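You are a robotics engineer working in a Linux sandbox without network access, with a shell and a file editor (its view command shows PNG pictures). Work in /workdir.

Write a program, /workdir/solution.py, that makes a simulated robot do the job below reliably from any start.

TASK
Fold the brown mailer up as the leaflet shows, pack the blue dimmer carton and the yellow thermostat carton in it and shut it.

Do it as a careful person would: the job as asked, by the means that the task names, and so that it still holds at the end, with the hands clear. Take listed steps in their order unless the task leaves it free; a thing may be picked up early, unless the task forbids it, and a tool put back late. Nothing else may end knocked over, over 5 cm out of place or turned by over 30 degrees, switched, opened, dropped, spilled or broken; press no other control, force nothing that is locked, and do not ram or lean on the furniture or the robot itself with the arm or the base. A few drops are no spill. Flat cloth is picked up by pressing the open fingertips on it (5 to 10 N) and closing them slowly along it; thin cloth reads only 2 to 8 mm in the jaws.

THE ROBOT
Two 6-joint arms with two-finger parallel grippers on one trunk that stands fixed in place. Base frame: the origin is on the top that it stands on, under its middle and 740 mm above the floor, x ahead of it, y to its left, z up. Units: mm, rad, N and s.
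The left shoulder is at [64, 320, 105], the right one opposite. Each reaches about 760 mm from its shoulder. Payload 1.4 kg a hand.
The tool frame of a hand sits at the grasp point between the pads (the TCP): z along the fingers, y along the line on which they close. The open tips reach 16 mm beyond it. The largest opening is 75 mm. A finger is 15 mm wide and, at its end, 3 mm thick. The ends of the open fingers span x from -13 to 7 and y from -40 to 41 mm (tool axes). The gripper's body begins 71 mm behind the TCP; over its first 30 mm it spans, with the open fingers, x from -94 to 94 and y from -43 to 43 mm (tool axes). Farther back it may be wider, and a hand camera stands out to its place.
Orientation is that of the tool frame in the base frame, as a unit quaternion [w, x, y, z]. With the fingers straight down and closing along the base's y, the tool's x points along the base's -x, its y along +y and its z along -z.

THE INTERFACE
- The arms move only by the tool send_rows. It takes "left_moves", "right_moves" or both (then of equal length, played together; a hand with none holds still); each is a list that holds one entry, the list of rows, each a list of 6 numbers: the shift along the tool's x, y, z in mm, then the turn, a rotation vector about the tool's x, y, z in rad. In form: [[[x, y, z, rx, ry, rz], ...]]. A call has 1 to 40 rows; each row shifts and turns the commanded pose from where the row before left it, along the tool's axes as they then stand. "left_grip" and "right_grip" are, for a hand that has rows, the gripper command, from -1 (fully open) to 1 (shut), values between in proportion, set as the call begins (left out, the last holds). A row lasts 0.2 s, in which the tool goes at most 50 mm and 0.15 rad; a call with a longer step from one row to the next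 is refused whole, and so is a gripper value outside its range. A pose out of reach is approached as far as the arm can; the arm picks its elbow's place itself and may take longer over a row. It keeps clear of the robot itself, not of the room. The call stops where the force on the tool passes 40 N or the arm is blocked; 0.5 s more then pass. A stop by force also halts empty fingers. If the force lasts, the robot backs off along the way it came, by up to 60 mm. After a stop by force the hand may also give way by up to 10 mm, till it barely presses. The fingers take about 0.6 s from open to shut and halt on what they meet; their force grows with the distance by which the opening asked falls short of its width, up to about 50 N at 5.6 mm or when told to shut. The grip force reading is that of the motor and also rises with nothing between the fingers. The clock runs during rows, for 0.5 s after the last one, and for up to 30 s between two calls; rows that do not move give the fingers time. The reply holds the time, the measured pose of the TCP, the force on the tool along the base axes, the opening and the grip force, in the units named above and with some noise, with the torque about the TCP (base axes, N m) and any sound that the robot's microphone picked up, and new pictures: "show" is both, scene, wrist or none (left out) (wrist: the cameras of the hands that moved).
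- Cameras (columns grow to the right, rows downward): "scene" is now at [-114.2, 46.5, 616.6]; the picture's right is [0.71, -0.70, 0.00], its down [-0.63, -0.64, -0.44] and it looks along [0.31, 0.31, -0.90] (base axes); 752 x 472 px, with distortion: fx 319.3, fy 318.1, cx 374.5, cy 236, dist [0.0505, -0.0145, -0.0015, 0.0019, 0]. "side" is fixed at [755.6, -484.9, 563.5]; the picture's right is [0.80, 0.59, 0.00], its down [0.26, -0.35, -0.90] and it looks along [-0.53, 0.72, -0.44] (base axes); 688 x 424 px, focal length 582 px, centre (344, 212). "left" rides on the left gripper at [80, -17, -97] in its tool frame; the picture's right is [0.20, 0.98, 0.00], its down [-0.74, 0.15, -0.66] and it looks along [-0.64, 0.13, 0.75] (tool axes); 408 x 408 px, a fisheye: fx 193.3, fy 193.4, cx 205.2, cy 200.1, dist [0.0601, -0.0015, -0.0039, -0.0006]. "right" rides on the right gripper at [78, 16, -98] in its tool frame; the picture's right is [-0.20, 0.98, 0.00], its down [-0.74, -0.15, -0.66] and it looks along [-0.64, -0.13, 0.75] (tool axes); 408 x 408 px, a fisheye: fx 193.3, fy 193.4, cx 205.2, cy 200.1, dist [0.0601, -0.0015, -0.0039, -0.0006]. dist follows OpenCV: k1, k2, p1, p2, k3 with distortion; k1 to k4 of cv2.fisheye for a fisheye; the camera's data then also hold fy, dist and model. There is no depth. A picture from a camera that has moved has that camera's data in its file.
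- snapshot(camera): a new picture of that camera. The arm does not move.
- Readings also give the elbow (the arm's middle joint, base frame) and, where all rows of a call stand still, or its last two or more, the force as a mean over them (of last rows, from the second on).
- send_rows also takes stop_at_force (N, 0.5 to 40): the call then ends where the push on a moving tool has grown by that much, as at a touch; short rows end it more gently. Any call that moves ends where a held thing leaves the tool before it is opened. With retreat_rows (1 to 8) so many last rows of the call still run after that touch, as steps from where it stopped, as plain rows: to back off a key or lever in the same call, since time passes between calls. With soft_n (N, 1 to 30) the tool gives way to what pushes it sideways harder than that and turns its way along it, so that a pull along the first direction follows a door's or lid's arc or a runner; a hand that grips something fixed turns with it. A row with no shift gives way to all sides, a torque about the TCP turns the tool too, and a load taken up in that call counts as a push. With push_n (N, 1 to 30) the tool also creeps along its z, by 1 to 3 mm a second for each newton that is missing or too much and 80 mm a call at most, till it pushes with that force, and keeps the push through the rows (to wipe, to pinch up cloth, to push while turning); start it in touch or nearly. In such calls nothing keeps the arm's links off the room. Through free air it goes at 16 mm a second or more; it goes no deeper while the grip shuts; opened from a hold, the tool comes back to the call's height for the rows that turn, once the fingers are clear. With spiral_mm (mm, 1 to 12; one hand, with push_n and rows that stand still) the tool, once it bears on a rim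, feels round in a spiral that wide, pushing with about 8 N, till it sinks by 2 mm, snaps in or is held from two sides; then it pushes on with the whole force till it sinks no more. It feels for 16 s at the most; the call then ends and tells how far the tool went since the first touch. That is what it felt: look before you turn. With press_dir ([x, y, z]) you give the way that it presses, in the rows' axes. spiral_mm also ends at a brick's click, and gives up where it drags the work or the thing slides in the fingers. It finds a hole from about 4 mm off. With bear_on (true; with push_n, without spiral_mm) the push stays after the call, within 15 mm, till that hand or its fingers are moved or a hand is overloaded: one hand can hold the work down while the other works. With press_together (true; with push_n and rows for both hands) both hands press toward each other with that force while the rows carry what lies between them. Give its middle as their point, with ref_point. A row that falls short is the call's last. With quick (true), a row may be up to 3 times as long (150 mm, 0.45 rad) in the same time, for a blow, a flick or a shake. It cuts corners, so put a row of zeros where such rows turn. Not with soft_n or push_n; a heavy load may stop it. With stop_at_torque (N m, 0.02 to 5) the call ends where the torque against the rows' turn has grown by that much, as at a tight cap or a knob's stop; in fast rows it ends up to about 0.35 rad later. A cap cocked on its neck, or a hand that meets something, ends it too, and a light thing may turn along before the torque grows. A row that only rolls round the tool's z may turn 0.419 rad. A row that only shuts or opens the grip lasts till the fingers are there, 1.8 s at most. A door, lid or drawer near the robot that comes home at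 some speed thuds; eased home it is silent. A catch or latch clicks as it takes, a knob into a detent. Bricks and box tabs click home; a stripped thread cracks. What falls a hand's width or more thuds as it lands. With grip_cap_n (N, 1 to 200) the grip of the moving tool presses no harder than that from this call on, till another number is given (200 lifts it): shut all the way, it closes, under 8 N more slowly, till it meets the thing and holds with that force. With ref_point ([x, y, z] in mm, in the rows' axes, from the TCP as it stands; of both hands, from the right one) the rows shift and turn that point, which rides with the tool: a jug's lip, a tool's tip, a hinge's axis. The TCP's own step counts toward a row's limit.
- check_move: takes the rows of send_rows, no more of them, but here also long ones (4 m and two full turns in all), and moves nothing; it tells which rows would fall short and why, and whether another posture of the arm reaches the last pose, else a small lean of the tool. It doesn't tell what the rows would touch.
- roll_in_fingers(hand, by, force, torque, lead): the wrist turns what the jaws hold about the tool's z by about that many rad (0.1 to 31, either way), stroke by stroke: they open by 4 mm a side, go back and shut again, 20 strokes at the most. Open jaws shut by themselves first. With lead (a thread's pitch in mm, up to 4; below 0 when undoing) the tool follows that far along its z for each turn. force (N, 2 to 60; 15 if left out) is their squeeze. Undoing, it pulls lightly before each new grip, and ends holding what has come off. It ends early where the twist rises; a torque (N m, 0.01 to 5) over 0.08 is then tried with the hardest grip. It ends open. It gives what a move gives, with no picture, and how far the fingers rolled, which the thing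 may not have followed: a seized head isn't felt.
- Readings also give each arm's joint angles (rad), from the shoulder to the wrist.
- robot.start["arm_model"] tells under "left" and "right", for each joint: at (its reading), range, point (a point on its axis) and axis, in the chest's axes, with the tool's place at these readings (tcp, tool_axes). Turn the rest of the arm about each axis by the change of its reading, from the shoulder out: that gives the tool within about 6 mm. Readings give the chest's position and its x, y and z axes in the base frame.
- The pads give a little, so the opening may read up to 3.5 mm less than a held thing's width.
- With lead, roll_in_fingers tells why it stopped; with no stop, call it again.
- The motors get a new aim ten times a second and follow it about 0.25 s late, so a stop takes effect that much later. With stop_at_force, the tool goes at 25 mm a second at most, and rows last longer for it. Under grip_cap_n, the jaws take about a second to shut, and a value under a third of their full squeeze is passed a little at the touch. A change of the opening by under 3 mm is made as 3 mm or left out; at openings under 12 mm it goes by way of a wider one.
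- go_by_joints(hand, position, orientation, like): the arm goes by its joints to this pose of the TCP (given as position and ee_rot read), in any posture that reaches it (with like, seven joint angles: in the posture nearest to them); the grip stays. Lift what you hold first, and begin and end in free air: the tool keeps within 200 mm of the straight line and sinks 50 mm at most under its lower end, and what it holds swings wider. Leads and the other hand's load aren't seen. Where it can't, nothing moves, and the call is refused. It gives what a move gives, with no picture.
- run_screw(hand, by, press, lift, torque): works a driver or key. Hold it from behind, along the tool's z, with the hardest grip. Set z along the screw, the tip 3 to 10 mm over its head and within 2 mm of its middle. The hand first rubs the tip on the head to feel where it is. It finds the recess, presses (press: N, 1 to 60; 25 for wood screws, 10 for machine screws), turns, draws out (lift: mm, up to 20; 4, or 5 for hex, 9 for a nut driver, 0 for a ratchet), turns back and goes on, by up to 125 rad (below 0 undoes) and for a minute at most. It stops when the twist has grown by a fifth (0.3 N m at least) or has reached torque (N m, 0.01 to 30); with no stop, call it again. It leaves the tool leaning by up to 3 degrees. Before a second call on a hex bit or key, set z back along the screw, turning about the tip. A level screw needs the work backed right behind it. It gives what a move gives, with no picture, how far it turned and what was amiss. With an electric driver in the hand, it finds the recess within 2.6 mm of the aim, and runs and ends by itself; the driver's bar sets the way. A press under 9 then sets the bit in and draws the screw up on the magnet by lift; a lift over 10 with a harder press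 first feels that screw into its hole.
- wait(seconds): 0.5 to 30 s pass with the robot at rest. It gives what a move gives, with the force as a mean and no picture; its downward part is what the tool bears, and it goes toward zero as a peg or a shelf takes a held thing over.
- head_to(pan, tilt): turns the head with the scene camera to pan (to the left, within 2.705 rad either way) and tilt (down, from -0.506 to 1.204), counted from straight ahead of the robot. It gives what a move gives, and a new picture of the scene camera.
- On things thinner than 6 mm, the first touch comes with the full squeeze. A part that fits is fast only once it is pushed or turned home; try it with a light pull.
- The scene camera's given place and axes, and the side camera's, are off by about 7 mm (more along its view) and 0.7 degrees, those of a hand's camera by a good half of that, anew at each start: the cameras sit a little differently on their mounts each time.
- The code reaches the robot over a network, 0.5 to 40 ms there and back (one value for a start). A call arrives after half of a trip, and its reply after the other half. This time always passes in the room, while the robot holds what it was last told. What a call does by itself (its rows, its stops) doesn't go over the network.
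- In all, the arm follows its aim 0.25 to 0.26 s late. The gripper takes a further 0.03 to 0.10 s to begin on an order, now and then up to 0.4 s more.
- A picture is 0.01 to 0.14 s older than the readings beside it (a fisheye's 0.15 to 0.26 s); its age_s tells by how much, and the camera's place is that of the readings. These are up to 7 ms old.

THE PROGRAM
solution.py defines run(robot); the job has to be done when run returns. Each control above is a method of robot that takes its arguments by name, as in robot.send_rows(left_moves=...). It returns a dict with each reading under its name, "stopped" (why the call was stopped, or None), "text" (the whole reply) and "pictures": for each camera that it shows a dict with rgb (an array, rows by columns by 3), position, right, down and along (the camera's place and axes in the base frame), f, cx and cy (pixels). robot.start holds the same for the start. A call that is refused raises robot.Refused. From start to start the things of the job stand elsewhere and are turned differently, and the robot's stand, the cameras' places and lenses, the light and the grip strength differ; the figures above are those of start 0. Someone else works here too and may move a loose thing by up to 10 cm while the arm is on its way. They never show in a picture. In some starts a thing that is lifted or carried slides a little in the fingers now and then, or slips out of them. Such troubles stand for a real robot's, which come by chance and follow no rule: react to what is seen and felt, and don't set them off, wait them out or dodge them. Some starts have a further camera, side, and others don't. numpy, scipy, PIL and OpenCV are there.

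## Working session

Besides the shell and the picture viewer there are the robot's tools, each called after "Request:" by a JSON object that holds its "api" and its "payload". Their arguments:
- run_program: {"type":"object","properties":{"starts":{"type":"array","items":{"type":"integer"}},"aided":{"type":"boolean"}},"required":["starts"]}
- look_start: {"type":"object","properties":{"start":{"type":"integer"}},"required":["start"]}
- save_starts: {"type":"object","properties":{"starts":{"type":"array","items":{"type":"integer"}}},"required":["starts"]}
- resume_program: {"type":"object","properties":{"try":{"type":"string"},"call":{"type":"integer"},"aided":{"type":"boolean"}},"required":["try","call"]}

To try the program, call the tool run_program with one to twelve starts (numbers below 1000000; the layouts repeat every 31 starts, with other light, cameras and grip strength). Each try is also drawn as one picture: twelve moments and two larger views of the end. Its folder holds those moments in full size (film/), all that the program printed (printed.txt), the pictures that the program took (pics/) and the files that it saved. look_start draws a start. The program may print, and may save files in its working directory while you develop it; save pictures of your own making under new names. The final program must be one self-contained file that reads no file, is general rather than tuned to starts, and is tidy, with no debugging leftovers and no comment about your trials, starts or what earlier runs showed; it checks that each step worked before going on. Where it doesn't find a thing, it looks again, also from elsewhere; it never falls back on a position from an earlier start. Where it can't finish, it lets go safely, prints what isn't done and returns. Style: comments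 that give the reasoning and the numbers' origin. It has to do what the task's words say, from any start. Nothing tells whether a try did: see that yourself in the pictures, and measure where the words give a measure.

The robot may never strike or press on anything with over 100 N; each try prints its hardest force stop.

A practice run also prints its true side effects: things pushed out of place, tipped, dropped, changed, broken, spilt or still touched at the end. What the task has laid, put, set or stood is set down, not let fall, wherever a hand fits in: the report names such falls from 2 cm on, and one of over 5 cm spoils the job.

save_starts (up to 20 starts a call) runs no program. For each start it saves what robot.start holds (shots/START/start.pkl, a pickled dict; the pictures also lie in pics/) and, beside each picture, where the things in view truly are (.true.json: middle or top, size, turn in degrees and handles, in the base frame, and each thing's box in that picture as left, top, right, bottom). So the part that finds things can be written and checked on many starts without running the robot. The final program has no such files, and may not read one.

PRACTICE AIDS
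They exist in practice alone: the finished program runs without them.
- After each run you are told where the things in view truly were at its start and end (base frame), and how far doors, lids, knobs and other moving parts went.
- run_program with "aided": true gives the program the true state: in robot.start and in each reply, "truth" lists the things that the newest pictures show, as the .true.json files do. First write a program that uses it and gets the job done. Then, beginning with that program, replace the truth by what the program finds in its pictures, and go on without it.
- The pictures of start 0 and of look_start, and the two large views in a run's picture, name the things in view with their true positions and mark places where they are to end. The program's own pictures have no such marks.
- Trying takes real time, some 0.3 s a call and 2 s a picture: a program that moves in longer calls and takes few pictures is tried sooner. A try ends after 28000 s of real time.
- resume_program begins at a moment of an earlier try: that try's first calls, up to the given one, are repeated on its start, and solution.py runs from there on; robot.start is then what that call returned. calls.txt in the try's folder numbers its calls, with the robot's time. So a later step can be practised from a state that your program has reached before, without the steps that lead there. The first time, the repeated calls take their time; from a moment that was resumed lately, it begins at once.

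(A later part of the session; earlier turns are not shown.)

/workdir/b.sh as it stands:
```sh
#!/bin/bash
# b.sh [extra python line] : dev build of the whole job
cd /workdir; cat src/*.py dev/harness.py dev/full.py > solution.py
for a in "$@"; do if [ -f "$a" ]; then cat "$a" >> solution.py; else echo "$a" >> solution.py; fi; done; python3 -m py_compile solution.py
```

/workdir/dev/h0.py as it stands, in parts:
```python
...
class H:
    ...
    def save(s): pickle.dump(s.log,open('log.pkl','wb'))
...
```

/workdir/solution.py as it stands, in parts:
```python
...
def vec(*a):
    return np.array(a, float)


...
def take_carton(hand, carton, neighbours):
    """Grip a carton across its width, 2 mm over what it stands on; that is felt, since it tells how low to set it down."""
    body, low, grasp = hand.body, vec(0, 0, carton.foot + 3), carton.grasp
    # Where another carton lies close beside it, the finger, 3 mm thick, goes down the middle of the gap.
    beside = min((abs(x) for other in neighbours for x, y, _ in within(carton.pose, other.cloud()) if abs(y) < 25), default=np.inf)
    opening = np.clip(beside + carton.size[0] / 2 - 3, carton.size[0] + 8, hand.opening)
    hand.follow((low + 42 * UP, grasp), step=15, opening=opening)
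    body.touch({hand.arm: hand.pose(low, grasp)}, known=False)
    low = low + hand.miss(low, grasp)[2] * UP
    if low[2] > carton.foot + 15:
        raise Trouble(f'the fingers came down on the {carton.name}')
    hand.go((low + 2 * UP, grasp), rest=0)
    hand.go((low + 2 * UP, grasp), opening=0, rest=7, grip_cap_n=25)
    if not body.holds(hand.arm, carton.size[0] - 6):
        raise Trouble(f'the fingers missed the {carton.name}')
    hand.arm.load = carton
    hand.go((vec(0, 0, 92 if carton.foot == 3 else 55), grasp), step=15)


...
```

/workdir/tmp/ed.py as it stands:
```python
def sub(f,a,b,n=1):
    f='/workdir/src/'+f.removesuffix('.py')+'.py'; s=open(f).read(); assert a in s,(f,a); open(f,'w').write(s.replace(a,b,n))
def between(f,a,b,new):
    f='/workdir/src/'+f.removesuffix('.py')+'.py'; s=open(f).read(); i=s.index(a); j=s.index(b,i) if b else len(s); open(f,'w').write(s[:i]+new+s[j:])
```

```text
truly, at the end (base frame, mm): brown mailer middle [317.0, 4.0, 2.0], turned -90.0 degrees; blue dimmer carton middle [310.0, -24.0, 14.0], turned -1.0 degrees; brown mailer inside top [321.0, 4.0, 3.0], turned -90.0 degrees; yellow thermostat carton middle [319.0, 40.0, 12.0], turned -3.0 degrees; order board middle [237.0, 207.0, 4.0], turned 22.0 degrees; brown mailer left wall top middle [317.0, 94.0, 65.0], turned to 83.1 degrees (shut 90.0, open 0.0); brown mailer left front ear middle [284.0, 94.0, 32.0], turned to 89.5 degrees (shut 90.0, open 0.0); brown mailer left outer wall middle [317.0, 97.0, 33.0], turned to 89.6 degrees (shut 90.0, open 0.0); brown mailer right wall top middle [317.0, -86.0, 65.0], turned to 82.0 degrees (shut 90.0, open 0.0); brown mailer right front ear middle [284.0, -86.0, 32.0], turned to 89.5 degrees (shut 90.0, open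 0.0); brown mailer left inner wall middle [317.0, 90.0, 34.0], turned to 96.2 degrees (shut 90.0, open 0.0); brown mailer right outer wall middle [317.0, -90.0, 33.0], turned to 89.6 degrees (shut 90.0, open 0.0); brown mailer left lid wing middle [318.0, 81.0, 39.0], turned to 100.9 degrees (shut 90.0, open 0.0); brown mailer left back ear middle [350.0, 94.0, 31.0], turned to 89.5 degrees (shut 90.0, open 0.0); brown mailer right inner wall middle [317.0, -83.0, 34.0], turned to 97.3 degrees (shut 90.0, open 0.0); brown mailer right back ear middle [350.0, -86.0, 31.0], turned to 89.5 degrees (shut 90.0, open 0.0)
truly, parts that move: brown mailer left inner wall turns from 90 (shut) to 0 (open) degrees: 0 at the start, 0 to 106.6 on the way, 96.2 at the end; brown mailer left wall top turns from 90 (shut) to 0 (open) degrees: 0 at the start, -2.7 to 98.8 on the way, 83.1 at the end; brown mailer left front ear turns from 90 (shut) to 0 (open) degrees: -0 at the start, -68.8 to 153.5 on the way, 89.5 at the end; brown mailer left outer wall turns from 90 (shut) to 0 (open) degrees: -0 at the start, -0.1 to 90.4 on the way, 89.6 at the end; brown mailer left back ear turns from 90 (shut) to 0 (open) degrees: 0 at the start, -73 to 143.7 on the way, 89.5 at the end; brown mailer front wall turns from 90 (shut) to 0 (open) degrees: 0 at the start, 0 to 159.2 on the way, 89.6 at the end; brown mailer left lid wing turns from 90 (shut) to 0 (open) degrees: 0 at the start, -0.6 to 172 on the way, 100.9 at the end; brown mailer back wall turns from 90 (shut) to 0 (open) degrees: -0 at the start, -0 to 161.1 on the way, 90.9 at the end
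Backing off: the fingers missed the inner wall
Once more: crease the left side wall
The mailer is folded, packed and shut.

start 230: the program ran to its end; ended at 1400 s after 576 calls; force stops 0; side effects: none; picture: runs/103_start230/film.png
truly, at the start (base frame, mm): brown mailer middle [244.0, -86.0, 2.0], turned 125.0 degrees; blue dimmer carton middle [277.0, 197.0, 19.0], turned 77.0 degrees; brown mailer inside top [240.0, -88.0, 3.0], turned 125.0 degrees; yellow thermostat carton middle [189.0, 216.0, 17.0], turned 77.0 degrees; brown mailer left inner wall middle [356.0, -244.0, 2.0], turned to 0.0 degrees (shut 90.0, open 0.0); brown mailer left wall top middle [336.0, -216.0, 2.0], turned to 0.0 degrees (shut 90.0, open 0.0); brown mailer left outer wall middle [316.0, -187.0, 2.0], turned to -0.0 degrees (shut 90.0, open 0.0); brown mailer left front ear middle [384.0, -129.0, 2.0], turned to -0.0 degrees (shut 90.0, open 0.0); brown mailer left back ear middle [238.0, -232.0, 2.0], turned to 0.0 degrees (shut 90.0, open 0.0); order board middle [235.0, 206.0, 4.0], turned 77.0 degrees; brown mailer left lid wing middle [158.0, -276.0, 2.0], turned to 0.0 degrees (shut 90.0, open 0.0); brown mailer right front ear middle [249.0, 61.0, 2.0], turned to -0.0 degrees (shut 90.0, open 0.0); brown mailer front wall middle [317.0, -33.0, 2.0], turned to 0.0 degrees (shut 90.0, open 0.0); brown mailer back wall middle [170.0, -138.0, 2.0], turned to -0.0 degrees (shut 90.0, open 0.0); brown mailer lid middle [97.0, -189.0, 2.0], turned to -0.0 degrees (shut 90.0, open 0.0); brown mailer right inner wall middle [131.0, 73.0, 2.0], turned to 0.0 degrees (shut 90.0, open 0.0)
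truly, at the end (base frame, mm): brown mailer middle [301.0, 14.0, 2.0], turned -87.0 degrees; blue dimmer carton middle [303.0, -17.0, 14.0], turned -179.0 degrees; brown mailer inside top [305.0, 14.0, 3.0], turned -87.0 degrees; yellow thermostat carton middle [303.0, 46.0, 12.0], turned -178.0 degrees; order board middle [235.0, 206.0, 4.0], turned 77.0 degrees; brown mailer left wall top middle [295.0, 104.0, 65.0], turned to 86.2 degrees (shut 90.0, open 0.0); brown mailer left outer wall middle [295.0, 107.0, 33.0], turned to 89.6 degrees (shut 90.0, open 0.0); brown mailer left front ear middle [263.0, 102.0, 32.0], turned to 89.5 degrees (shut 90.0, open 0.0); brown mailer left inner wall middle [296.0, 100.0, 34.0], turned to 93.1 degrees (shut 90.0, open 0.0); brown mailer left back ear middle [328.0, 106.0, 31.0], turned to 89.5 degrees (shut 90.0, open 0.0); brown mailer left lid wing middle [297.0, 92.0, 39.0], turned to 100.9 degrees (shut 90.0, open 0.0); brown mailer right front ear middle [273.0, -78.0, 32.0], turned to 89.5 degrees (shut 90.0, open 0.0); brown mailer right wall top middle [306.0, -76.0, 65.0], turned to 81.6 degrees (shut 90.0, open 0.0); brown mailer right outer wall middle [307.0, -79.0, 33.0], turned to 89.6 degrees (shut 90.0, open 0.0); brown mailer right inner wall middle [306.0, -72.0, 35.0], turned to 97.7 degrees (shut 90.0, open 0.0); brown mailer right lid wing middle [306.0, -62.0, 39.0], turned to 103.0 degrees (shut 90.0, open 0.0)
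truly, parts that move: brown mailer left inner wall turns from 90 (shut) to 0 (open) degrees: 0 at the start, 0 to 110.2 on the way, 93.1 at the end; brown mailer left wall top turns from 90 (shut) to 0 (open) degrees: 0 at the start, -2.7 to 110.6 on the way, 86.2 at the end; brown mailer left outer wall turns from 90 (shut) to 0 (open) degrees: -0 at the start, -0.4 to 90.4 on the way, 89.6 at the end; brown mailer left front ear turns from 90 (shut) to 0 (open) degrees: -0 at the start, -27.9 to 144.2 on the way, 89.5 at the end; brown mailer left back ear turns from 90 (shut) to 0 (open) degrees: 0 at the start, -75.7 to 155.3 on the way, 89.5 at the end; brown mailer left lid wing turns from 90 (shut) to 0 (open) degrees: 0 at the start, -1.4 to 172 on the way, 100.9 at the end; brown mailer right front ear turns from 90 (shut) to 0 (open) degrees: -0 at the start, -27.9 to 152 on the way, 89.5 at the end; brown mailer front wall turns from 90 (shut) to 0 (open) degrees: 0 at the start, 0 to 146.8 on the way, 89.5 at the end
Backing off: the fingers missed the inner wall
Once more: crease the left side wall
The mailer is folded, packed and shut.

start 231: the program ran to its end; ended at 1470 s after 638 calls; force stops 0; side effects: goods board was pushed out of place; picture: runs/103_start231/film.png
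truly, at the start (base frame, mm): brown mailer middle [229.0, 222.0, 2.0], turned 94.0 degrees; blue dimmer carton middle [-5.0, 542.0, 19.0], turned -92.0 degrees; brown mailer inside top [225.0, 222.0, 3.0], turned 94.0 degrees; yellow thermostat carton middle [84.0, 539.0, 17.0], turned -92.0 degrees; brown mailer right front ear middle [309.0, 344.0, 2.0], turned to -0.0 degrees (shut 90.0, open 0.0); brown mailer front wall middle [319.0, 228.0, 2.0], turned to 0.0 degrees (shut 90.0, open 0.0); brown mailer right outer wall middle [220.0, 347.0, 2.0], turned to -0.0 degrees (shut 90.0, open 0.0); brown mailer left front ear middle [326.0, 113.0, 2.0], turned to -0.0 degrees (shut 90.0, open 0.0); brown mailer right wall top middle [217.0, 381.0, 2.0], turned to 0.0 degrees (shut 90.0, open 0.0); brown mailer right inner wall middle [215.0, 416.0, 2.0], turned to 0.0 degrees (shut 90.0, open 0.0); brown mailer left outer wall middle [238.0, 97.0, 2.0], turned to -0.0 degrees (shut 90.0, open 0.0); brown mailer right back ear middle [131.0, 331.0, 2.0], turned to 0.0 degrees (shut 90.0, open 0.0); brown mailer back wall middle [138.0, 215.0, 2.0], turned to -0.0 degrees (shut 90.0, open 0.0); brown mailer left wall top middle [240.0, 63.0, 2.0], turned to 0.0 degrees (shut 90.0, open 0.0); brown mailer left inner wall middle [243.0, 28.0, 2.0], turned to 0.0 degrees (shut 90.0, open 0.0); brown mailer left back ear middle [148.0, 100.0, 2.0], turned to 0.0 degrees (shut 90.0, open 0.0)
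truly, at the end (base frame, mm): brown mailer middle [269.0, 10.0, 2.0], turned -88.0 degrees; brown mailer inside top [273.0, 10.0, 3.0], turned -88.0 degrees; yellow thermostat carton middle [256.0, 47.0, 12.0], turned -178.0 degrees; brown mailer left wall top middle [265.0, 100.0, 65.0], turned to 83.3 degrees (shut 90.0, open 0.0); order board middle [54.0, 617.0, 4.0], turned -83.0 degrees; brown mailer left outer wall middle [265.0, 104.0, 33.0], turned to 89.6 degrees (shut 90.0, open 0.0); brown mailer left front ear middle [232.0, 99.0, 32.0], turned to 89.5 degrees (shut 90.0, open 0.0); brown mailer left inner wall middle [265.0, 96.0, 34.0], turned to 96.0 degrees (shut 90.0, open 0.0); brown mailer left back ear middle [297.0, 101.0, 31.0], turned to 89.5 degrees (shut 90.0, open 0.0); brown mailer right wall top middle [272.0, -80.0, 65.0], turned to 82.8 degrees (shut 90.0, open 0.0); brown mailer left lid wing middle [266.0, 88.0, 39.0], turned to 100.9 degrees (shut 90.0, open 0.0); brown mailer right outer wall middle [272.0, -83.0, 33.0], turned to 89.6 degrees (shut 90.0, open 0.0); brown mailer right inner wall middle [272.0, -76.0, 34.0], turned to 96.5 degrees (shut 90.0, open 0.0); brown mailer right back ear middle [304.0, -79.0, 31.0], turned to 89.5 degrees (shut 90.0, open 0.0); brown mailer lid middle [269.0, 10.0, 62.0], turned to 91.4 degrees (shut 90.0, open 0.0); brown mailer tuck flap middle [212.0, 8.0, 32.0], turned to 88.2 degrees (shut 90.0, open 0.0)
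truly, parts that move: brown mailer right front ear turns from 90 (shut) to 0 (open) degrees: -0 at the start, -20.1 to 154.9 on the way, 89.5 at the end; brown mailer front wall turns from 90 (shut) to 0 (open) degrees: 0 at the start, 0 to 143.7 on the way, 89.3 at the end; brown mailer right outer wall turns from 90 (shut) to 0 (open) degrees: -0 at the start, -0 to 90.4 on the way, 89.6 at the end; brown mailer left front ear turns from 90 (shut) to 0 (open) degrees: -0 at the start, -20.1 to 152.6 on the way, 89.5 at the end; brown mailer right wall top turns from 90 (shut) to 0 (open) degrees: 0 at the start, -3.1 to 111.5 on the way, 82.8 at the end; brown mailer right inner wall turns from 90 (shut) to 0 (open) degrees: 0 at the start, -0.5 to 108.4 on the way, 96.5 at the end; brown mailer left outer wall turns from 90 (shut) to 0 (open) degrees: -0 at the start, -2 to 90.4 on the way, 89.6 at the end; brown mailer right back ear turns from 90 (shut) to 0 (open) degrees: 0 at the start, -72.8 to 112.8 on the way, 89.5 at the end
Backing off: stopped in row 5 (left hand): the held thing left the tool; the commanded pose is now the measured one
Once more: pack the yellow thermostat carton
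Backing off: the fingers came down on the yellow thermostat carton
Once more: pack the yellow thermostat carton
Backing off: the fingers came down on the yellow thermostat carton
Once more: pack the yellow thermostat carton
Backing off: the fingers came down on the yellow thermostat carton
Once more: pack the yellow thermostat carton
Backing off: the fingers came down on the yellow thermostat carton
Once more: pack the yellow thermostat carton
The mailer is folded, packed and shut.

start 232: the program ran to its end; ended at 1934 s after 810 calls; force stops 1, the hardest at 40 N; side effects: none; picture: runs/103_start232/film.png
truly, at the start (base frame, mm): brown mailer middle [178.0, -177.0, 2.0], turned 59.0 degrees; blue dimmer carton middle [385.0, 104.0, 19.0], turned -125.0 degrees; brown mailer inside top [175.0, -175.0, 3.0], turned 59.0 degrees; yellow thermostat carton middle [458.0, 52.0, 17.0], turned -125.0 degrees; order board middle [420.0, 79.0, 4.0], turned -125.0 degrees; brown mailer front wall middle [255.0, -224.0, 2.0], turned to 0.0 degrees (shut 90.0, open 0.0); brown mailer right front ear middle [315.0, -125.0, 2.0], turned to -0.0 degrees (shut 90.0, open 0.0); brown mailer left front ear middle [194.0, -323.0, 2.0], turned to -0.0 degrees (shut 90.0, open 0.0); brown mailer right inner wall middle [279.0, -12.0, 2.0], turned to 0.0 degrees (shut 90.0, open 0.0); brown mailer right outer wall middle [243.0, -71.0, 2.0], turned to -0.0 degrees (shut 90.0, open 0.0); brown mailer left outer wall middle [113.0, -284.0, 2.0], turned to -0.0 degrees (shut 90.0, open 0.0); brown mailer right wall top middle [261.0, -41.0, 2.0], turned to 0.0 degrees (shut 90.0, open 0.0); brown mailer left wall top middle [95.0, -314.0, 2.0],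 turned to 0.0 degrees (shut 90.0, open 0.0); brown mailer left inner wall middle [77.0, -343.0, 2.0], turned to 0.0 degrees (shut 90.0, open 0.0); brown mailer back wall middle [101.0, -130.0, 2.0], turned to -0.0 degrees (shut 90.0, open 0.0); brown mailer right back ear middle [163.0, -32.0, 2.0], turned to 0.0 degrees (shut 90.0, open 0.0)
truly, at the end (base frame, mm): brown mailer middle [330.0, -107.0, 2.0], turned -80.0 degrees; blue dimmer carton middle [390.0, 116.0, 19.0], turned -131.0 degrees; brown mailer inside top [334.0, -106.0, 3.0], turned -80.0 degrees; yellow thermostat carton middle [458.0, 58.0, 17.0], turned -131.0 degrees; brown mailer right inner wall middle [357.0, -261.0, 49.0], turned to 10.8 degrees (shut 90.0, open 0.0); brown mailer right wall top middle [357.0, -261.0, 15.0], turned to 70.8 degrees (shut 90.0, open 0.0); brown mailer right front ear middle [307.0, -206.0, 36.0], turned to 81.6 degrees (shut 90.0, open 0.0); brown mailer right outer wall middle [351.0, -230.0, 6.0], turned to 9.0 degrees (shut 90.0, open 0.0); brown mailer right lid wing middle [407.0, -201.0, 123.0], turned to -1.1 degrees (shut 90.0, open 0.0); brown mailer right back ear middle [379.0, -195.0, 32.0], turned to 80.3 degrees (shut 90.0, open 0.0); brown mailer front wall middle [266.0, -118.0, 32.0], turned to 79.2 degrees (shut 90.0, open 0.0); brown mailer lid middle [389.0, -97.0, 122.0], turned to -0.7 degrees (shut 90.0, open 0.0); brown mailer tuck flap middle [390.0, -97.0, 207.0], turned to -0.7 degrees (shut 90.0, open 0.0); brown mailer back wall middle [388.0, -97.0, 33.0], turned to 90.0 degrees (shut 90.0, open 0.0); order board middle [423.0, 89.0, 4.0], turned -131.0 degrees; brown mailer left wall top middle [308.0, 24.0, 54.0], turned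 to 37.3 degrees (shut 90.0, open 0.0)
truly, parts that move: brown mailer front wall turns from 90 (shut) to 0 (open) degrees: 0 at the start, 0 to 133.8 on the way, 79.2 at the end; brown mailer right front ear turns from 90 (shut) to 0 (open) degrees: -0 at the start, -0.1 to 146 on the way, 81.6 at the end; brown mailer left front ear turns from 90 (shut) to 0 (open) degrees: -0 at the start, -0.1 to 147.4 on the way, 82.3 at the end; brown mailer right inner wall turns from 90 (shut) to 0 (open) degrees: 0 at the start, -0.2 to 34.7 on the way, 10.8 at the end; brown mailer right outer wall turns from 90 (shut) to 0 (open) degrees: -0 at the start, -0.1 to 56.6 on the way, 9 at the end; brown mailer left outer wall turns from 90 (shut) to 0 (open) degrees: -0 at the start, -0.1 to 90.7 on the way, 51.3 at the end; brown mailer right wall top turns from 90 (shut) to 0 (open) degrees: 0 at the start, -0.1 to 127.2 on the way, 70.8 at the end; brown mailer left wall top turns from 90 (shut) to 0 (open) degrees: 0 at the start, 0 to 129.8 on the way, 37.3 at the end
Backing off: the hands cannot slide the blank
Backing off: the hands cannot slide the blank
Backing off: the hands cannot slide the blank
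Backing off: the hands cannot slide the blank
Once more: right the long walls
Backing off: the inner wall does not go down
Once more: roll the left side wall over
Backing off: the inner wall does not go down
Once more: roll the left side wall over
Once more: roll the left side wall over
Backing off: the inner wall does not go down
Once more: roll the left side wall over
Once more: roll the left side wall over
Backing off: stopped in row 11 (left hand): the force on the tool passed its limit at 40 N (the readings are from after the stop); the commanded pose is now the measured one
Once more: roll the left side wall over
Once more: roll the left side wall over
Backing off: could not roll the left side wall over
Not done: roll the left side wall over; roll the right side wall over; pack the blue dimmer carton; pack the yellow thermostat carton; fold the wings and the tuck; lower the lid; tuck the lid in; press the lid shut

start 233: the program ran to its end; ended at 1196 s after 494 calls; force stops 0; side effects: none; picture: runs/103_start233/film.png
truly, at the start (base frame, mm): brown mailer middle [268.0, 198.0, 2.0], turned 60.0 degrees; blue dimmer carton middle [99.0, 649.0, 19.0], turned -142.0 degrees; brown mailer inside top [264.0, 200.0, 3.0], turned 60.0 degrees; yellow thermostat carton middle [155.0, 578.0, 17.0], turned -142.0 degrees; brown mailer right front ear middle [403.0, 254.0, 2.0], turned to -0.0 degrees (shut 90.0, open 0.0); brown mailer right wall top middle [348.0, 337.0, 2.0], turned to 0.0 degrees (shut 90.0, open 0.0); brown mailer right outer wall middle [330.0, 306.0, 2.0], turned to -0.0 degrees (shut 90.0, open 0.0); brown mailer right inner wall middle [365.0, 366.0, 2.0], turned to 0.0 degrees (shut 90.0, open 0.0);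 brown mailer front wall middle [346.0, 153.0, 2.0], turned to 0.0 degrees (shut 90.0, open 0.0); brown mailer right back ear middle [248.0, 343.0, 2.0], turned to 0.0 degrees (shut 90.0, open 0.0); brown mailer back wall middle [189.0, 243.0, 2.0], turned to -0.0 degrees (shut 90.0, open 0.0); brown mailer right lid wing middle [164.0, 379.0, 2.0], turned to 0.0 degrees (shut 90.0, open 0.0); brown mailer left front ear middle [287.0, 53.0, 2.0], turned to -0.0 degrees (shut 90.0, open 0.0); brown mailer left outer wall middle [205.0, 90.0, 2.0], turned to -0.0 degrees (shut 90.0, open 0.0); brown mailer lid middle [112.0, 288.0, 2.0], turned to -0.0 degrees (shut 90.0, open 0.0); brown mailer left back ear middle [133.0, 142.0, 2.0], turned to 0.0 degrees (shut 90.0, open 0.0)
truly, at the end (base frame, mm): brown mailer middle [309.0, 14.0, 2.0], turned -88.0 degrees; blue dimmer carton middle [312.0, -15.0, 14.0], turned -178.0 degrees; yellow thermostat carton middle [311.0, 52.0, 12.0], turned -177.0 degrees; order board middle [126.0, 622.0, 4.0], turned -142.0 degrees; brown mailer left wall top middle [306.0, 104.0, 65.0], turned to 82.1 degrees (shut 90.0, open 0.0); brown mailer left front ear middle [273.0, 103.0, 32.0], turned to 89.5 degrees (shut 90.0, open 0.0); brown mailer left outer wall middle [306.0, 108.0, 33.0], turned to 89.6 degrees (shut 90.0, open 0.0); brown mailer left inner wall middle [306.0, 101.0, 34.0], turned to 97.2 degrees (shut 90.0, open 0.0); brown mailer left back ear middle [338.0, 105.0, 31.0], turned to 89.5 degrees (shut 90.0, open 0.0); brown mailer left lid wing middle [307.0, 92.0, 39.0], turned to 101.3 degrees (shut 90.0, open 0.0); brown mailer right wall top middle [312.0, -76.0, 65.0], turned to 82.1 degrees (shut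 90.0, open 0.0); brown mailer right outer wall middle [312.0, -79.0, 33.0], turned to 89.6 degrees (shut 90.0, open 0.0); brown mailer right inner wall middle [312.0, -72.0, 34.0], turned to 97.1 degrees (shut 90.0, open 0.0); brown mailer right lid wing middle [312.0, -62.0, 39.0], turned to 102.9 degrees (shut 90.0, open 0.0); mailer leaflet middle [-158.0, 314.0, 133.0], turned 79.0 degrees; brown mailer front wall middle [249.0, 12.0, 33.0], turned to 89.3 degrees (shut 90.0, open 0.0)
truly, parts that move: brown mailer right front ear turns from 90 (shut) to 0 (open) degrees: -0 at the start, -69 to 153.6 on the way, 89.5 at the end; brown mailer right wall top turns from 90 (shut) to 0 (open) degrees: 0 at the start, -1.7 to 117.8 on the way, 82.1 at the end; brown mailer right outer wall turns from 90 (shut) to 0 (open) degrees: -0 at the start, -0.1 to 90.4 on the way, 89.6 at the end; brown mailer right inner wall turns from 90 (shut) to 0 (open) degrees: 0 at the start, 0 to 108.8 on the way, 97.1 at the end; brown mailer front wall turns from 90 (shut) to 0 (open) degrees: 0 at the start, 0 to 159.1 on the way, 89.3 at the end; brown mailer right back ear turns from 90 (shut) to 0 (open) degrees: 0 at the start, -72.9 to 146.3 on the way, 89.5 at the end; brown mailer back wall turns from 90 (shut) to 0 (open) degrees: -0 at the start, -0 to 161.2 on the way, 91 at the end; brown mailer right lid wing turns from 90 (shut) to 0 (open) degrees: 0 at the start, -1.5 to 172 on the way, 102.9 at the end
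The mailer is folded, packed and shut.

start 234: the program ran to its end; ended at 1161 s after 488 calls; force stops 0; side effects: none; picture: runs/103_start234/film.png
truly, at the start (base frame, mm): brown mailer middle [255.0, 191.0, 2.0], turned 64.0 degrees; blue dimmer carton middle [159.0, 570.0, 19.0], turned -142.0 degrees; brown mailer inside top [251.0, 193.0, 3.0], turned 64.0 degrees; yellow thermostat carton middle [215.0, 500.0, 17.0], turned -142.0 degrees; brown mailer right front ear middle [386.0, 256.0, 2.0], turned to -0.0 degrees (shut 90.0, open 0.0); brown mailer right wall top middle [325.0, 334.0, 2.0], turned to 0.0 degrees (shut 90.0, open 0.0); brown mailer right outer wall middle [310.0, 303.0, 2.0], turned to -0.0 degrees (shut 90.0, open 0.0); brown mailer right inner wall middle [340.0, 365.0, 2.0], turned to 0.0 degrees (shut 90.0, open 0.0); brown mailer front wall middle [336.0, 151.0, 2.0], turned to 0.0 degrees (shut 90.0, open 0.0); brown mailer right back ear middle [226.0, 335.0, 2.0], turned to 0.0 degrees (shut 90.0, open 0.0); brown mailer back wall middle [173.0, 231.0, 2.0], turned to -0.0 degrees (shut 90.0, open 0.0); brown mailer right lid wing middle [140.0, 365.0, 2.0], turned to 0.0 degrees (shut 90.0, open 0.0); brown mailer left front ear middle [283.0, 47.0, 2.0], turned to -0.0 degrees (shut 90.0, open 0.0); brown mailer left outer wall middle [199.0, 79.0, 2.0], turned to -0.0 degrees (shut 90.0, open 0.0); brown mailer lid middle [94.0, 270.0, 2.0], turned to -0.0 degrees (shut 90.0, open 0.0); order board middle [186.0, 537.0, 4.0], turned -142.0 degrees
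truly, at the end (base frame, mm): brown mailer middle [304.0, 12.0, 2.0], turned -87.0 degrees; yellow thermostat carton middle [313.0, 50.0, 12.0], turned -177.0 degrees; order board middle [191.0, 548.0, 4.0], turned -143.0 degrees; brown mailer left wall top middle [300.0, 102.0, 65.0], turned to 82.0 degrees (shut 90.0, open 0.0); brown mailer left outer wall middle [299.0, 105.0, 33.0], turned to 89.6 degrees (shut 90.0, open 0.0); brown mailer left inner wall middle [300.0, 98.0, 34.0], turned to 97.3 degrees (shut 90.0, open 0.0); brown mailer left back ear middle [332.0, 103.0, 31.0], turned to 89.5 degrees (shut 90.0, open 0.0); brown mailer left lid wing middle [301.0, 89.0, 39.0], turned to 100.8 degrees (shut 90.0, open 0.0); brown mailer right front ear middle [275.0, -80.0, 32.0], turned to 89.5 degrees (shut 90.0, open 0.0); brown mailer right wall top middle [308.0, -78.0, 65.0], turned to 90.2 degrees (shut 90.0, open 0.0); brown mailer right outer wall middle [308.0, -82.0, 33.0], turned to 89.6 degrees (shut 90.0, open 0.0); brown mailer right inner wall middle [308.0, -75.0, 34.0], turned to 89.2 degrees (shut 90.0, open 0.0); brown mailer right lid wing middle [308.0, -65.0, 39.0], turned to 102.9 degrees (shut 90.0, open 0.0); brown mailer lid middle [304.0, 12.0, 62.0], turned to 91.4 degrees (shut 90.0, open 0.0); brown mailer front wall middle [244.0, 9.0, 33.0], turned to 89.3 degrees (shut 90.0, open 0.0); brown mailer tuck flap middle [248.0, 9.0, 32.0], turned to 88.2 degrees (shut 90.0, open 0.0)
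truly, parts that move: brown mailer right front ear turns from 90 (shut) to 0 (open) degrees: -0 at the start, -69.3 to 152.3 on the way, 89.5 at the end; brown mailer right wall top turns from 90 (shut) to 0 (open) degrees: 0 at the start, -1.6 to 121.4 on the way, 90.2 at the end; brown mailer right outer wall turns from 90 (shut) to 0 (open) degrees: -0 at the start, -0.1 to 90.4 on the way, 89.6 at the end; brown mailer right inner wall turns from 90 (shut) to 0 (open) degrees: 0 at the start, 0 to 108.8 on the way, 89.2 at the end; brown mailer front wall turns from 90 (shut) to 0 (open) degrees: 0 at the start, 0 to 158.9 on the way, 89.3 at the end; brown mailer right back ear turns from 90 (shut) to 0 (open) degrees: 0 at the start, -71.9 to 145.9 on the way, 89.5 at the end; brown mailer back wall turns from 90 (shut) to 0 (open) degrees: -0 at the start, -0 to 160.9 on the way, 90.9 at the end; brown mailer right lid wing turns from 90 (shut) to 0 (open) degrees: 0 at the start, -4.1 to 172 on the way, 102.9 at the end
The mailer is folded, packed and shut.

start 235: the program ran to its end; ended at 1216 s after 512 calls; force stops 0; side effects: none; picture: runs/103_start235/film.png
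truly, at the start (base frame, mm): brown mailer middle [258.0, 191.0, 2.0], turned 67.0 degrees; blue dimmer carton middle [192.0, 568.0, 19.0], turned 57.0 degrees; brown mailer inside top [255.0, 192.0, 3.0], turned 67.0 degrees; yellow thermostat carton middle [117.0, 618.0, 17.0], turned 57.0 degrees; brown mailer right front ear middle [386.0, 262.0, 2.0], turned to -0.0 degrees (shut 90.0, open 0.0); brown mailer right wall top middle [322.0, 338.0, 2.0], turned to 0.0 degrees (shut 90.0, open 0.0); brown mailer right outer wall middle [308.0, 306.0, 2.0], turned to -0.0 degrees (shut 90.0, open 0.0); brown mailer right inner wall middle [335.0, 369.0, 2.0], turned to 0.0 degrees (shut 90.0, open 0.0); brown mailer front wall middle [341.0, 155.0, 2.0], turned to 0.0 degrees (shut 90.0, open 0.0); brown mailer right back ear middle [222.0, 333.0, 2.0], turned to 0.0 degrees (shut 90.0, open 0.0); brown mailer back wall middle [175.0, 227.0, 2.0], turned to -0.0 degrees (shut 90.0, open 0.0); brown mailer left front ear middle [294.0, 49.0, 2.0], turned to -0.0 degrees (shut 90.0, open 0.0); brown mailer right lid wing middle [135.0, 359.0, 2.0], turned to 0.0 degrees (shut 90.0, open 0.0); brown mailer left outer wall middle [209.0, 76.0, 2.0], turned to -0.0 degrees (shut 90.0, open 0.0); brown mailer lid middle [94.0, 262.0, 2.0], turned to -0.0 degrees (shut 90.0, open 0.0); brown mailer left back ear middle [131.0, 119.0, 2.0], turned to 0.0 degrees (shut 90.0, open 0.0)
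truly, at the end (base frame, mm): brown mailer middle [335.0, -5.0, 2.0], turned -86.0 degrees; blue dimmer carton middle [340.0, -33.0, 14.0], turned 3.0 degrees; brown mailer inside top [339.0, -5.0, 3.0], turned -86.0 degrees; yellow thermostat carton middle [336.0, 31.0, 12.0], turned 6.0 degrees; order board middle [158.0, 605.0, 4.0], turned 55.0 degrees; brown mailer right wall top middle [341.0, -95.0, 65.0], turned to 82.0 degrees (shut 90.0, open 0.0); brown mailer right outer wall middle [341.0, -99.0, 33.0], turned to 89.6 degrees (shut 90.0, open 0.0); brown mailer left wall top middle [330.0, 85.0, 65.0], turned to 82.6 degrees (shut 90.0, open 0.0); brown mailer left front ear middle [297.0, 82.0, 32.0], turned to 89.5 degrees (shut 90.0, open 0.0); brown mailer right inner wall middle [341.0, -92.0, 34.0], turned to 97.3 degrees (shut 90.0, open 0.0); brown mailer left outer wall middle [329.0, 88.0, 33.0], turned to 89.6 degrees (shut 90.0, open 0.0); brown mailer right lid wing middle [341.0, -82.0, 39.0], turned to 103.1 degrees (shut 90.0, open 0.0); brown mailer left inner wall middle [330.0, 81.0, 34.0], turned to 96.7 degrees (shut 90.0, open 0.0); brown mailer right back ear middle [373.0, -93.0, 31.0], turned to 89.5 degrees (shut 90.0, open 0.0); brown mailer left back ear middle [362.0, 87.0, 31.0], turned to 89.5 degrees (shut 90.0, open 0.0); brown mailer left lid wing middle [331.0, 72.0, 39.0], turned to 101.0 degrees (shut 90.0, open 0.0)
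truly, parts that move: brown mailer right front ear turns from 90 (shut) to 0 (open) degrees: -0 at the start, -67.8 to 150.1 on the way, 89.5 at the end; brown mailer right wall top turns from 90 (shut) to 0 (open) degrees: 0 at the start, -2.6 to 116 on the way, 82 at the end; brown mailer right outer wall turns from 90 (shut) to 0 (open) degrees: -0 at the start, -0.1 to 90.2 on the way, 89.6 at the end; brown mailer right inner wall turns from 90 (shut) to 0 (open) degrees: 0 at the start, 0 to 110 on the way, 97.3 at the end; brown mailer front wall turns from 90 (shut) to 0 (open) degrees: 0 at the start, 0 to 159.4 on the way, 89.3 at the end; brown mailer right back ear turns from 90 (shut) to 0 (open) degrees: 0 at the start, -67.9 to 144.7 on the way, 89.5 at the end; brown mailer back wall turns from 90 (shut) to 0 (open) degrees: -0 at the start, -0 to 160.1 on the way, 91.1 at the end; brown mailer left front ear turns from 90 (shut) to 0 (open) degrees: -0 at the start, -72.5 to 155.9 on the way, 89.5 at the end
The mailer is folded, packed and shut.
```

```bash
cd /workdir; ls -d --full-time runs/103_start*/film.png -l | awk '{print $7,$9}'; ls runs/103_start231/pics | grep png | awk -F_ '$1>430' | tr '\n' ' '; python3 - <<'E'
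from PIL import Image, ImageDraw
import glob,os
fs=[f for f in sorted(glob.glob('runs/103_start231/pics/*_left.png')) if int(os.path.basename(f)[:3])>300]
W=Image.new('RGB',(408*4,408*((len(fs)+3)//4)))
for i,f in enumerate(fs):
    im=Image.open(f).convert('RGB'); ImageDraw.Draw(im).text((4,4),os.path.basename(f),fill='red'); W.paste(im,(408*(i%4),408*(i//4)))
W.save('tmp/a.png')
E
```

```text
00:00:00.000000000 runs/103_start224/film.png
00:00:00.000000000 runs/103_start225/film.png
00:00:00.000000000 runs/103_start226/film.png
00:00:00.000000000 runs/103_start227/film.png
00:00:00.000000000 runs/103_start228/film.png
00:00:00.000000000 runs/103_start229/film.png
00:00:00.000000000 runs/103_start230/film.png
00:00:00.000000000 runs/103_start231/film.png
00:00:00.000000000 runs/103_start232/film.png
00:00:00.000000000 runs/103_start233/film.png
00:00:00.000000000 runs/103_start234/film.png
00:00:00.000000000 runs/103_start235/film.png
433_scene.png 435_scene.png 442_scene.png 444_scene.png 446_left.png 455_scene.png 462_scene.png 463_scene.png 465_scene.png 467_left.png 480_scene.png 482_scene.png 484_left.png 492_scene.png 494_scene.png 501_scene.png 503_scene.png 505_left.png 513_scene.png 515_scene.png 522_scene.png 524_scene.png 526_left.png 534_scene.png 536_scene.png 543_scene.png 545_scene.png 547_left.png 555_scene.png 557_scene.png 564_scene.png 566_scene.png 568_left.png 576_scene.png 583_scene.png 584_scene.png 586_scene.png 593_scene.png 595_scene.png 634_scene.png 636_scene.png 641_scene.png 643_scene.png 666_scene.png 668_scene.png 674_scene.png 
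```

View /workdir/tmp/a.png

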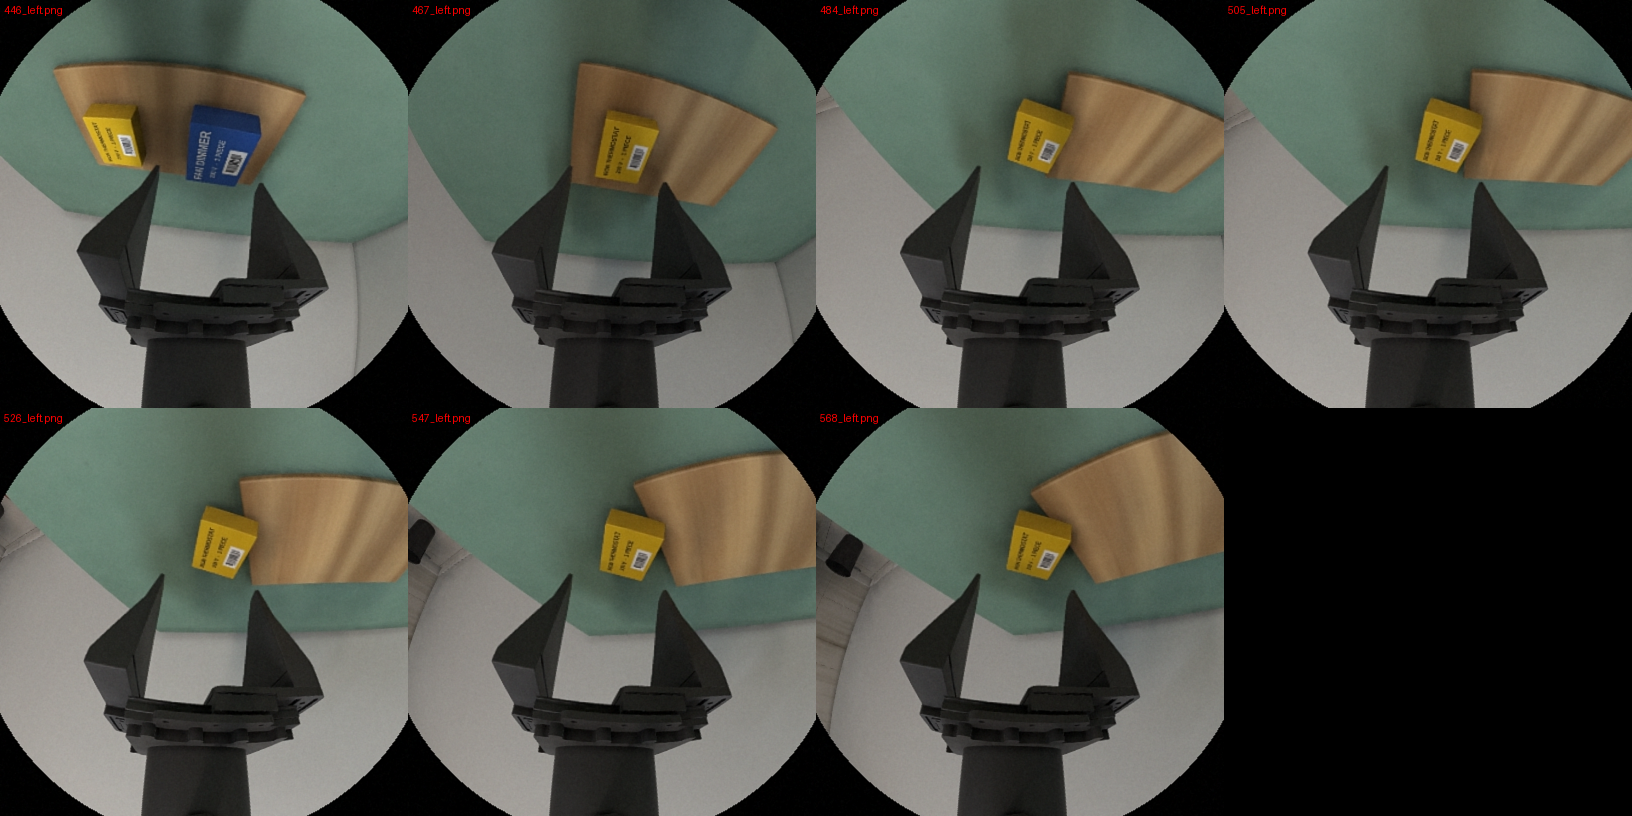

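View /workdir/runs/103_start232/film.png

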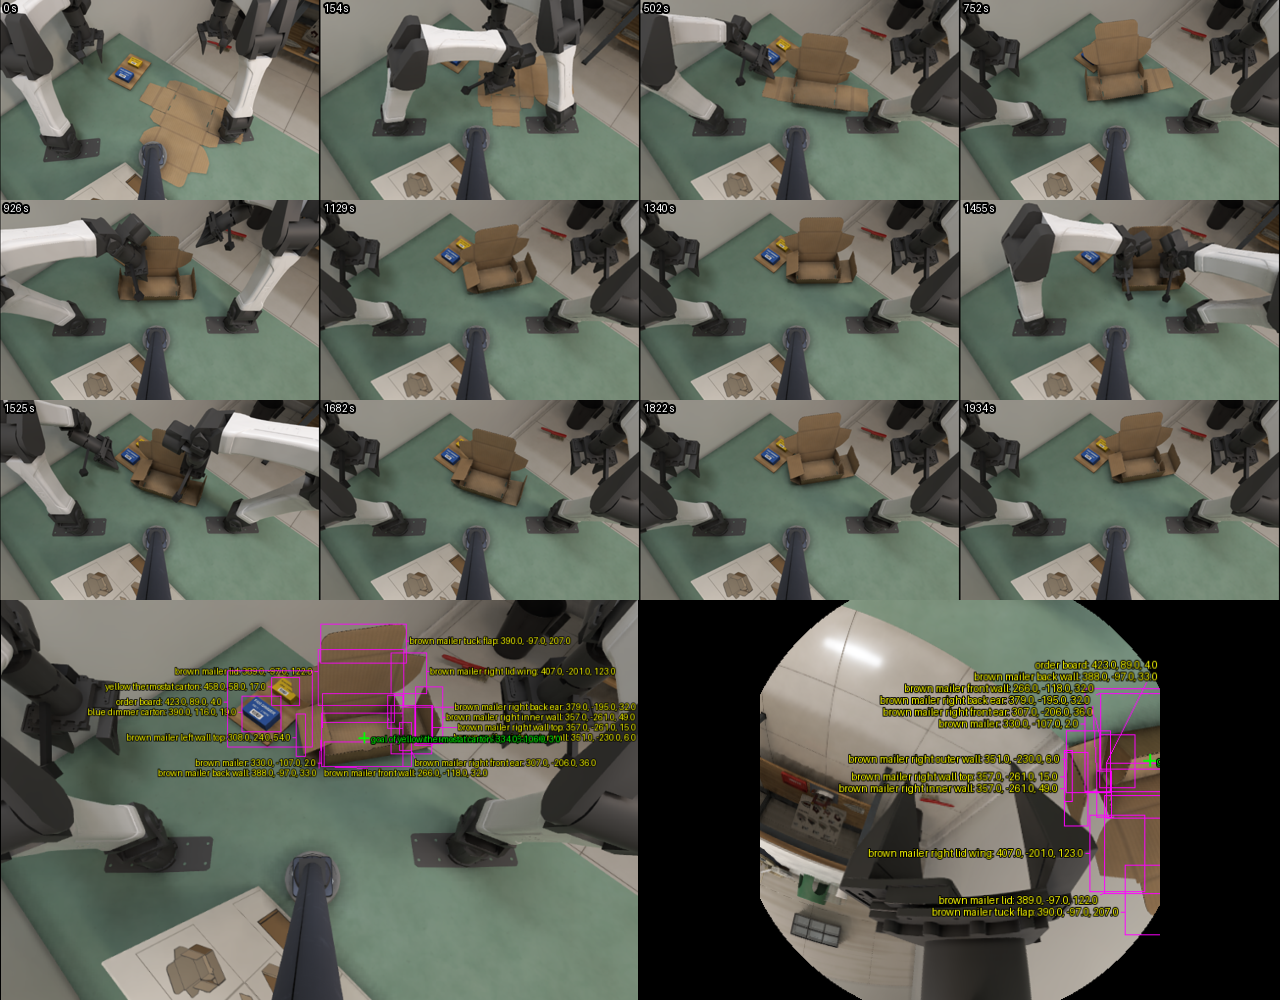

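```bash
cd /workdir; python3 - <<'E'
import sys; sys.path.insert(0,'/workdir/tmp')
from ed import *
sub('h_pack','''    body, low, grasp = hand.body, vec(0, 0, carton.foot + 3), carton.grasp
''','''    ground = carton.foot or 8                                         # beside the 8 mm board, one finger may still land on it
    body, low, grasp = hand.body, vec(0, 0, ground + 3), carton.grasp
''')
sub('h_pack','if low[2] > carton.foot + 15:','if low[2] > ground + 15:')
E
./b.sh >/dev/null; export OMP_NUM_THREADS=1 OPENBLAS_NUM_THREADS=1; python3 tmp/dry.py 0 | grep "##\|EXC\|calls"; python3 fin.py | tail -1; diff tmp/solution_102.py solution.py; cp solution.py tmp/solution_104.py; python3 -c "import solution"
```

```text
######## 0
## The mailer is folded, packed and shut.
calls 405 t 907.7 cpu 16 12:41:45
2428 lines; longest 140 ; over 140: 0
1829c1829,1830
<     body, low, grasp = hand.body, vec(0, 0, carton.foot + 3), carton.grasp
---
>     ground = carton.foot or 8                                         # beside the 8 mm board, one finger may still land on it
>     body, low, grasp = hand.body, vec(0, 0, ground + 3), carton.grasp
1836c1837
<     if low[2] > carton.foot + 15:
---
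>     if low[2] > ground + 15:
```

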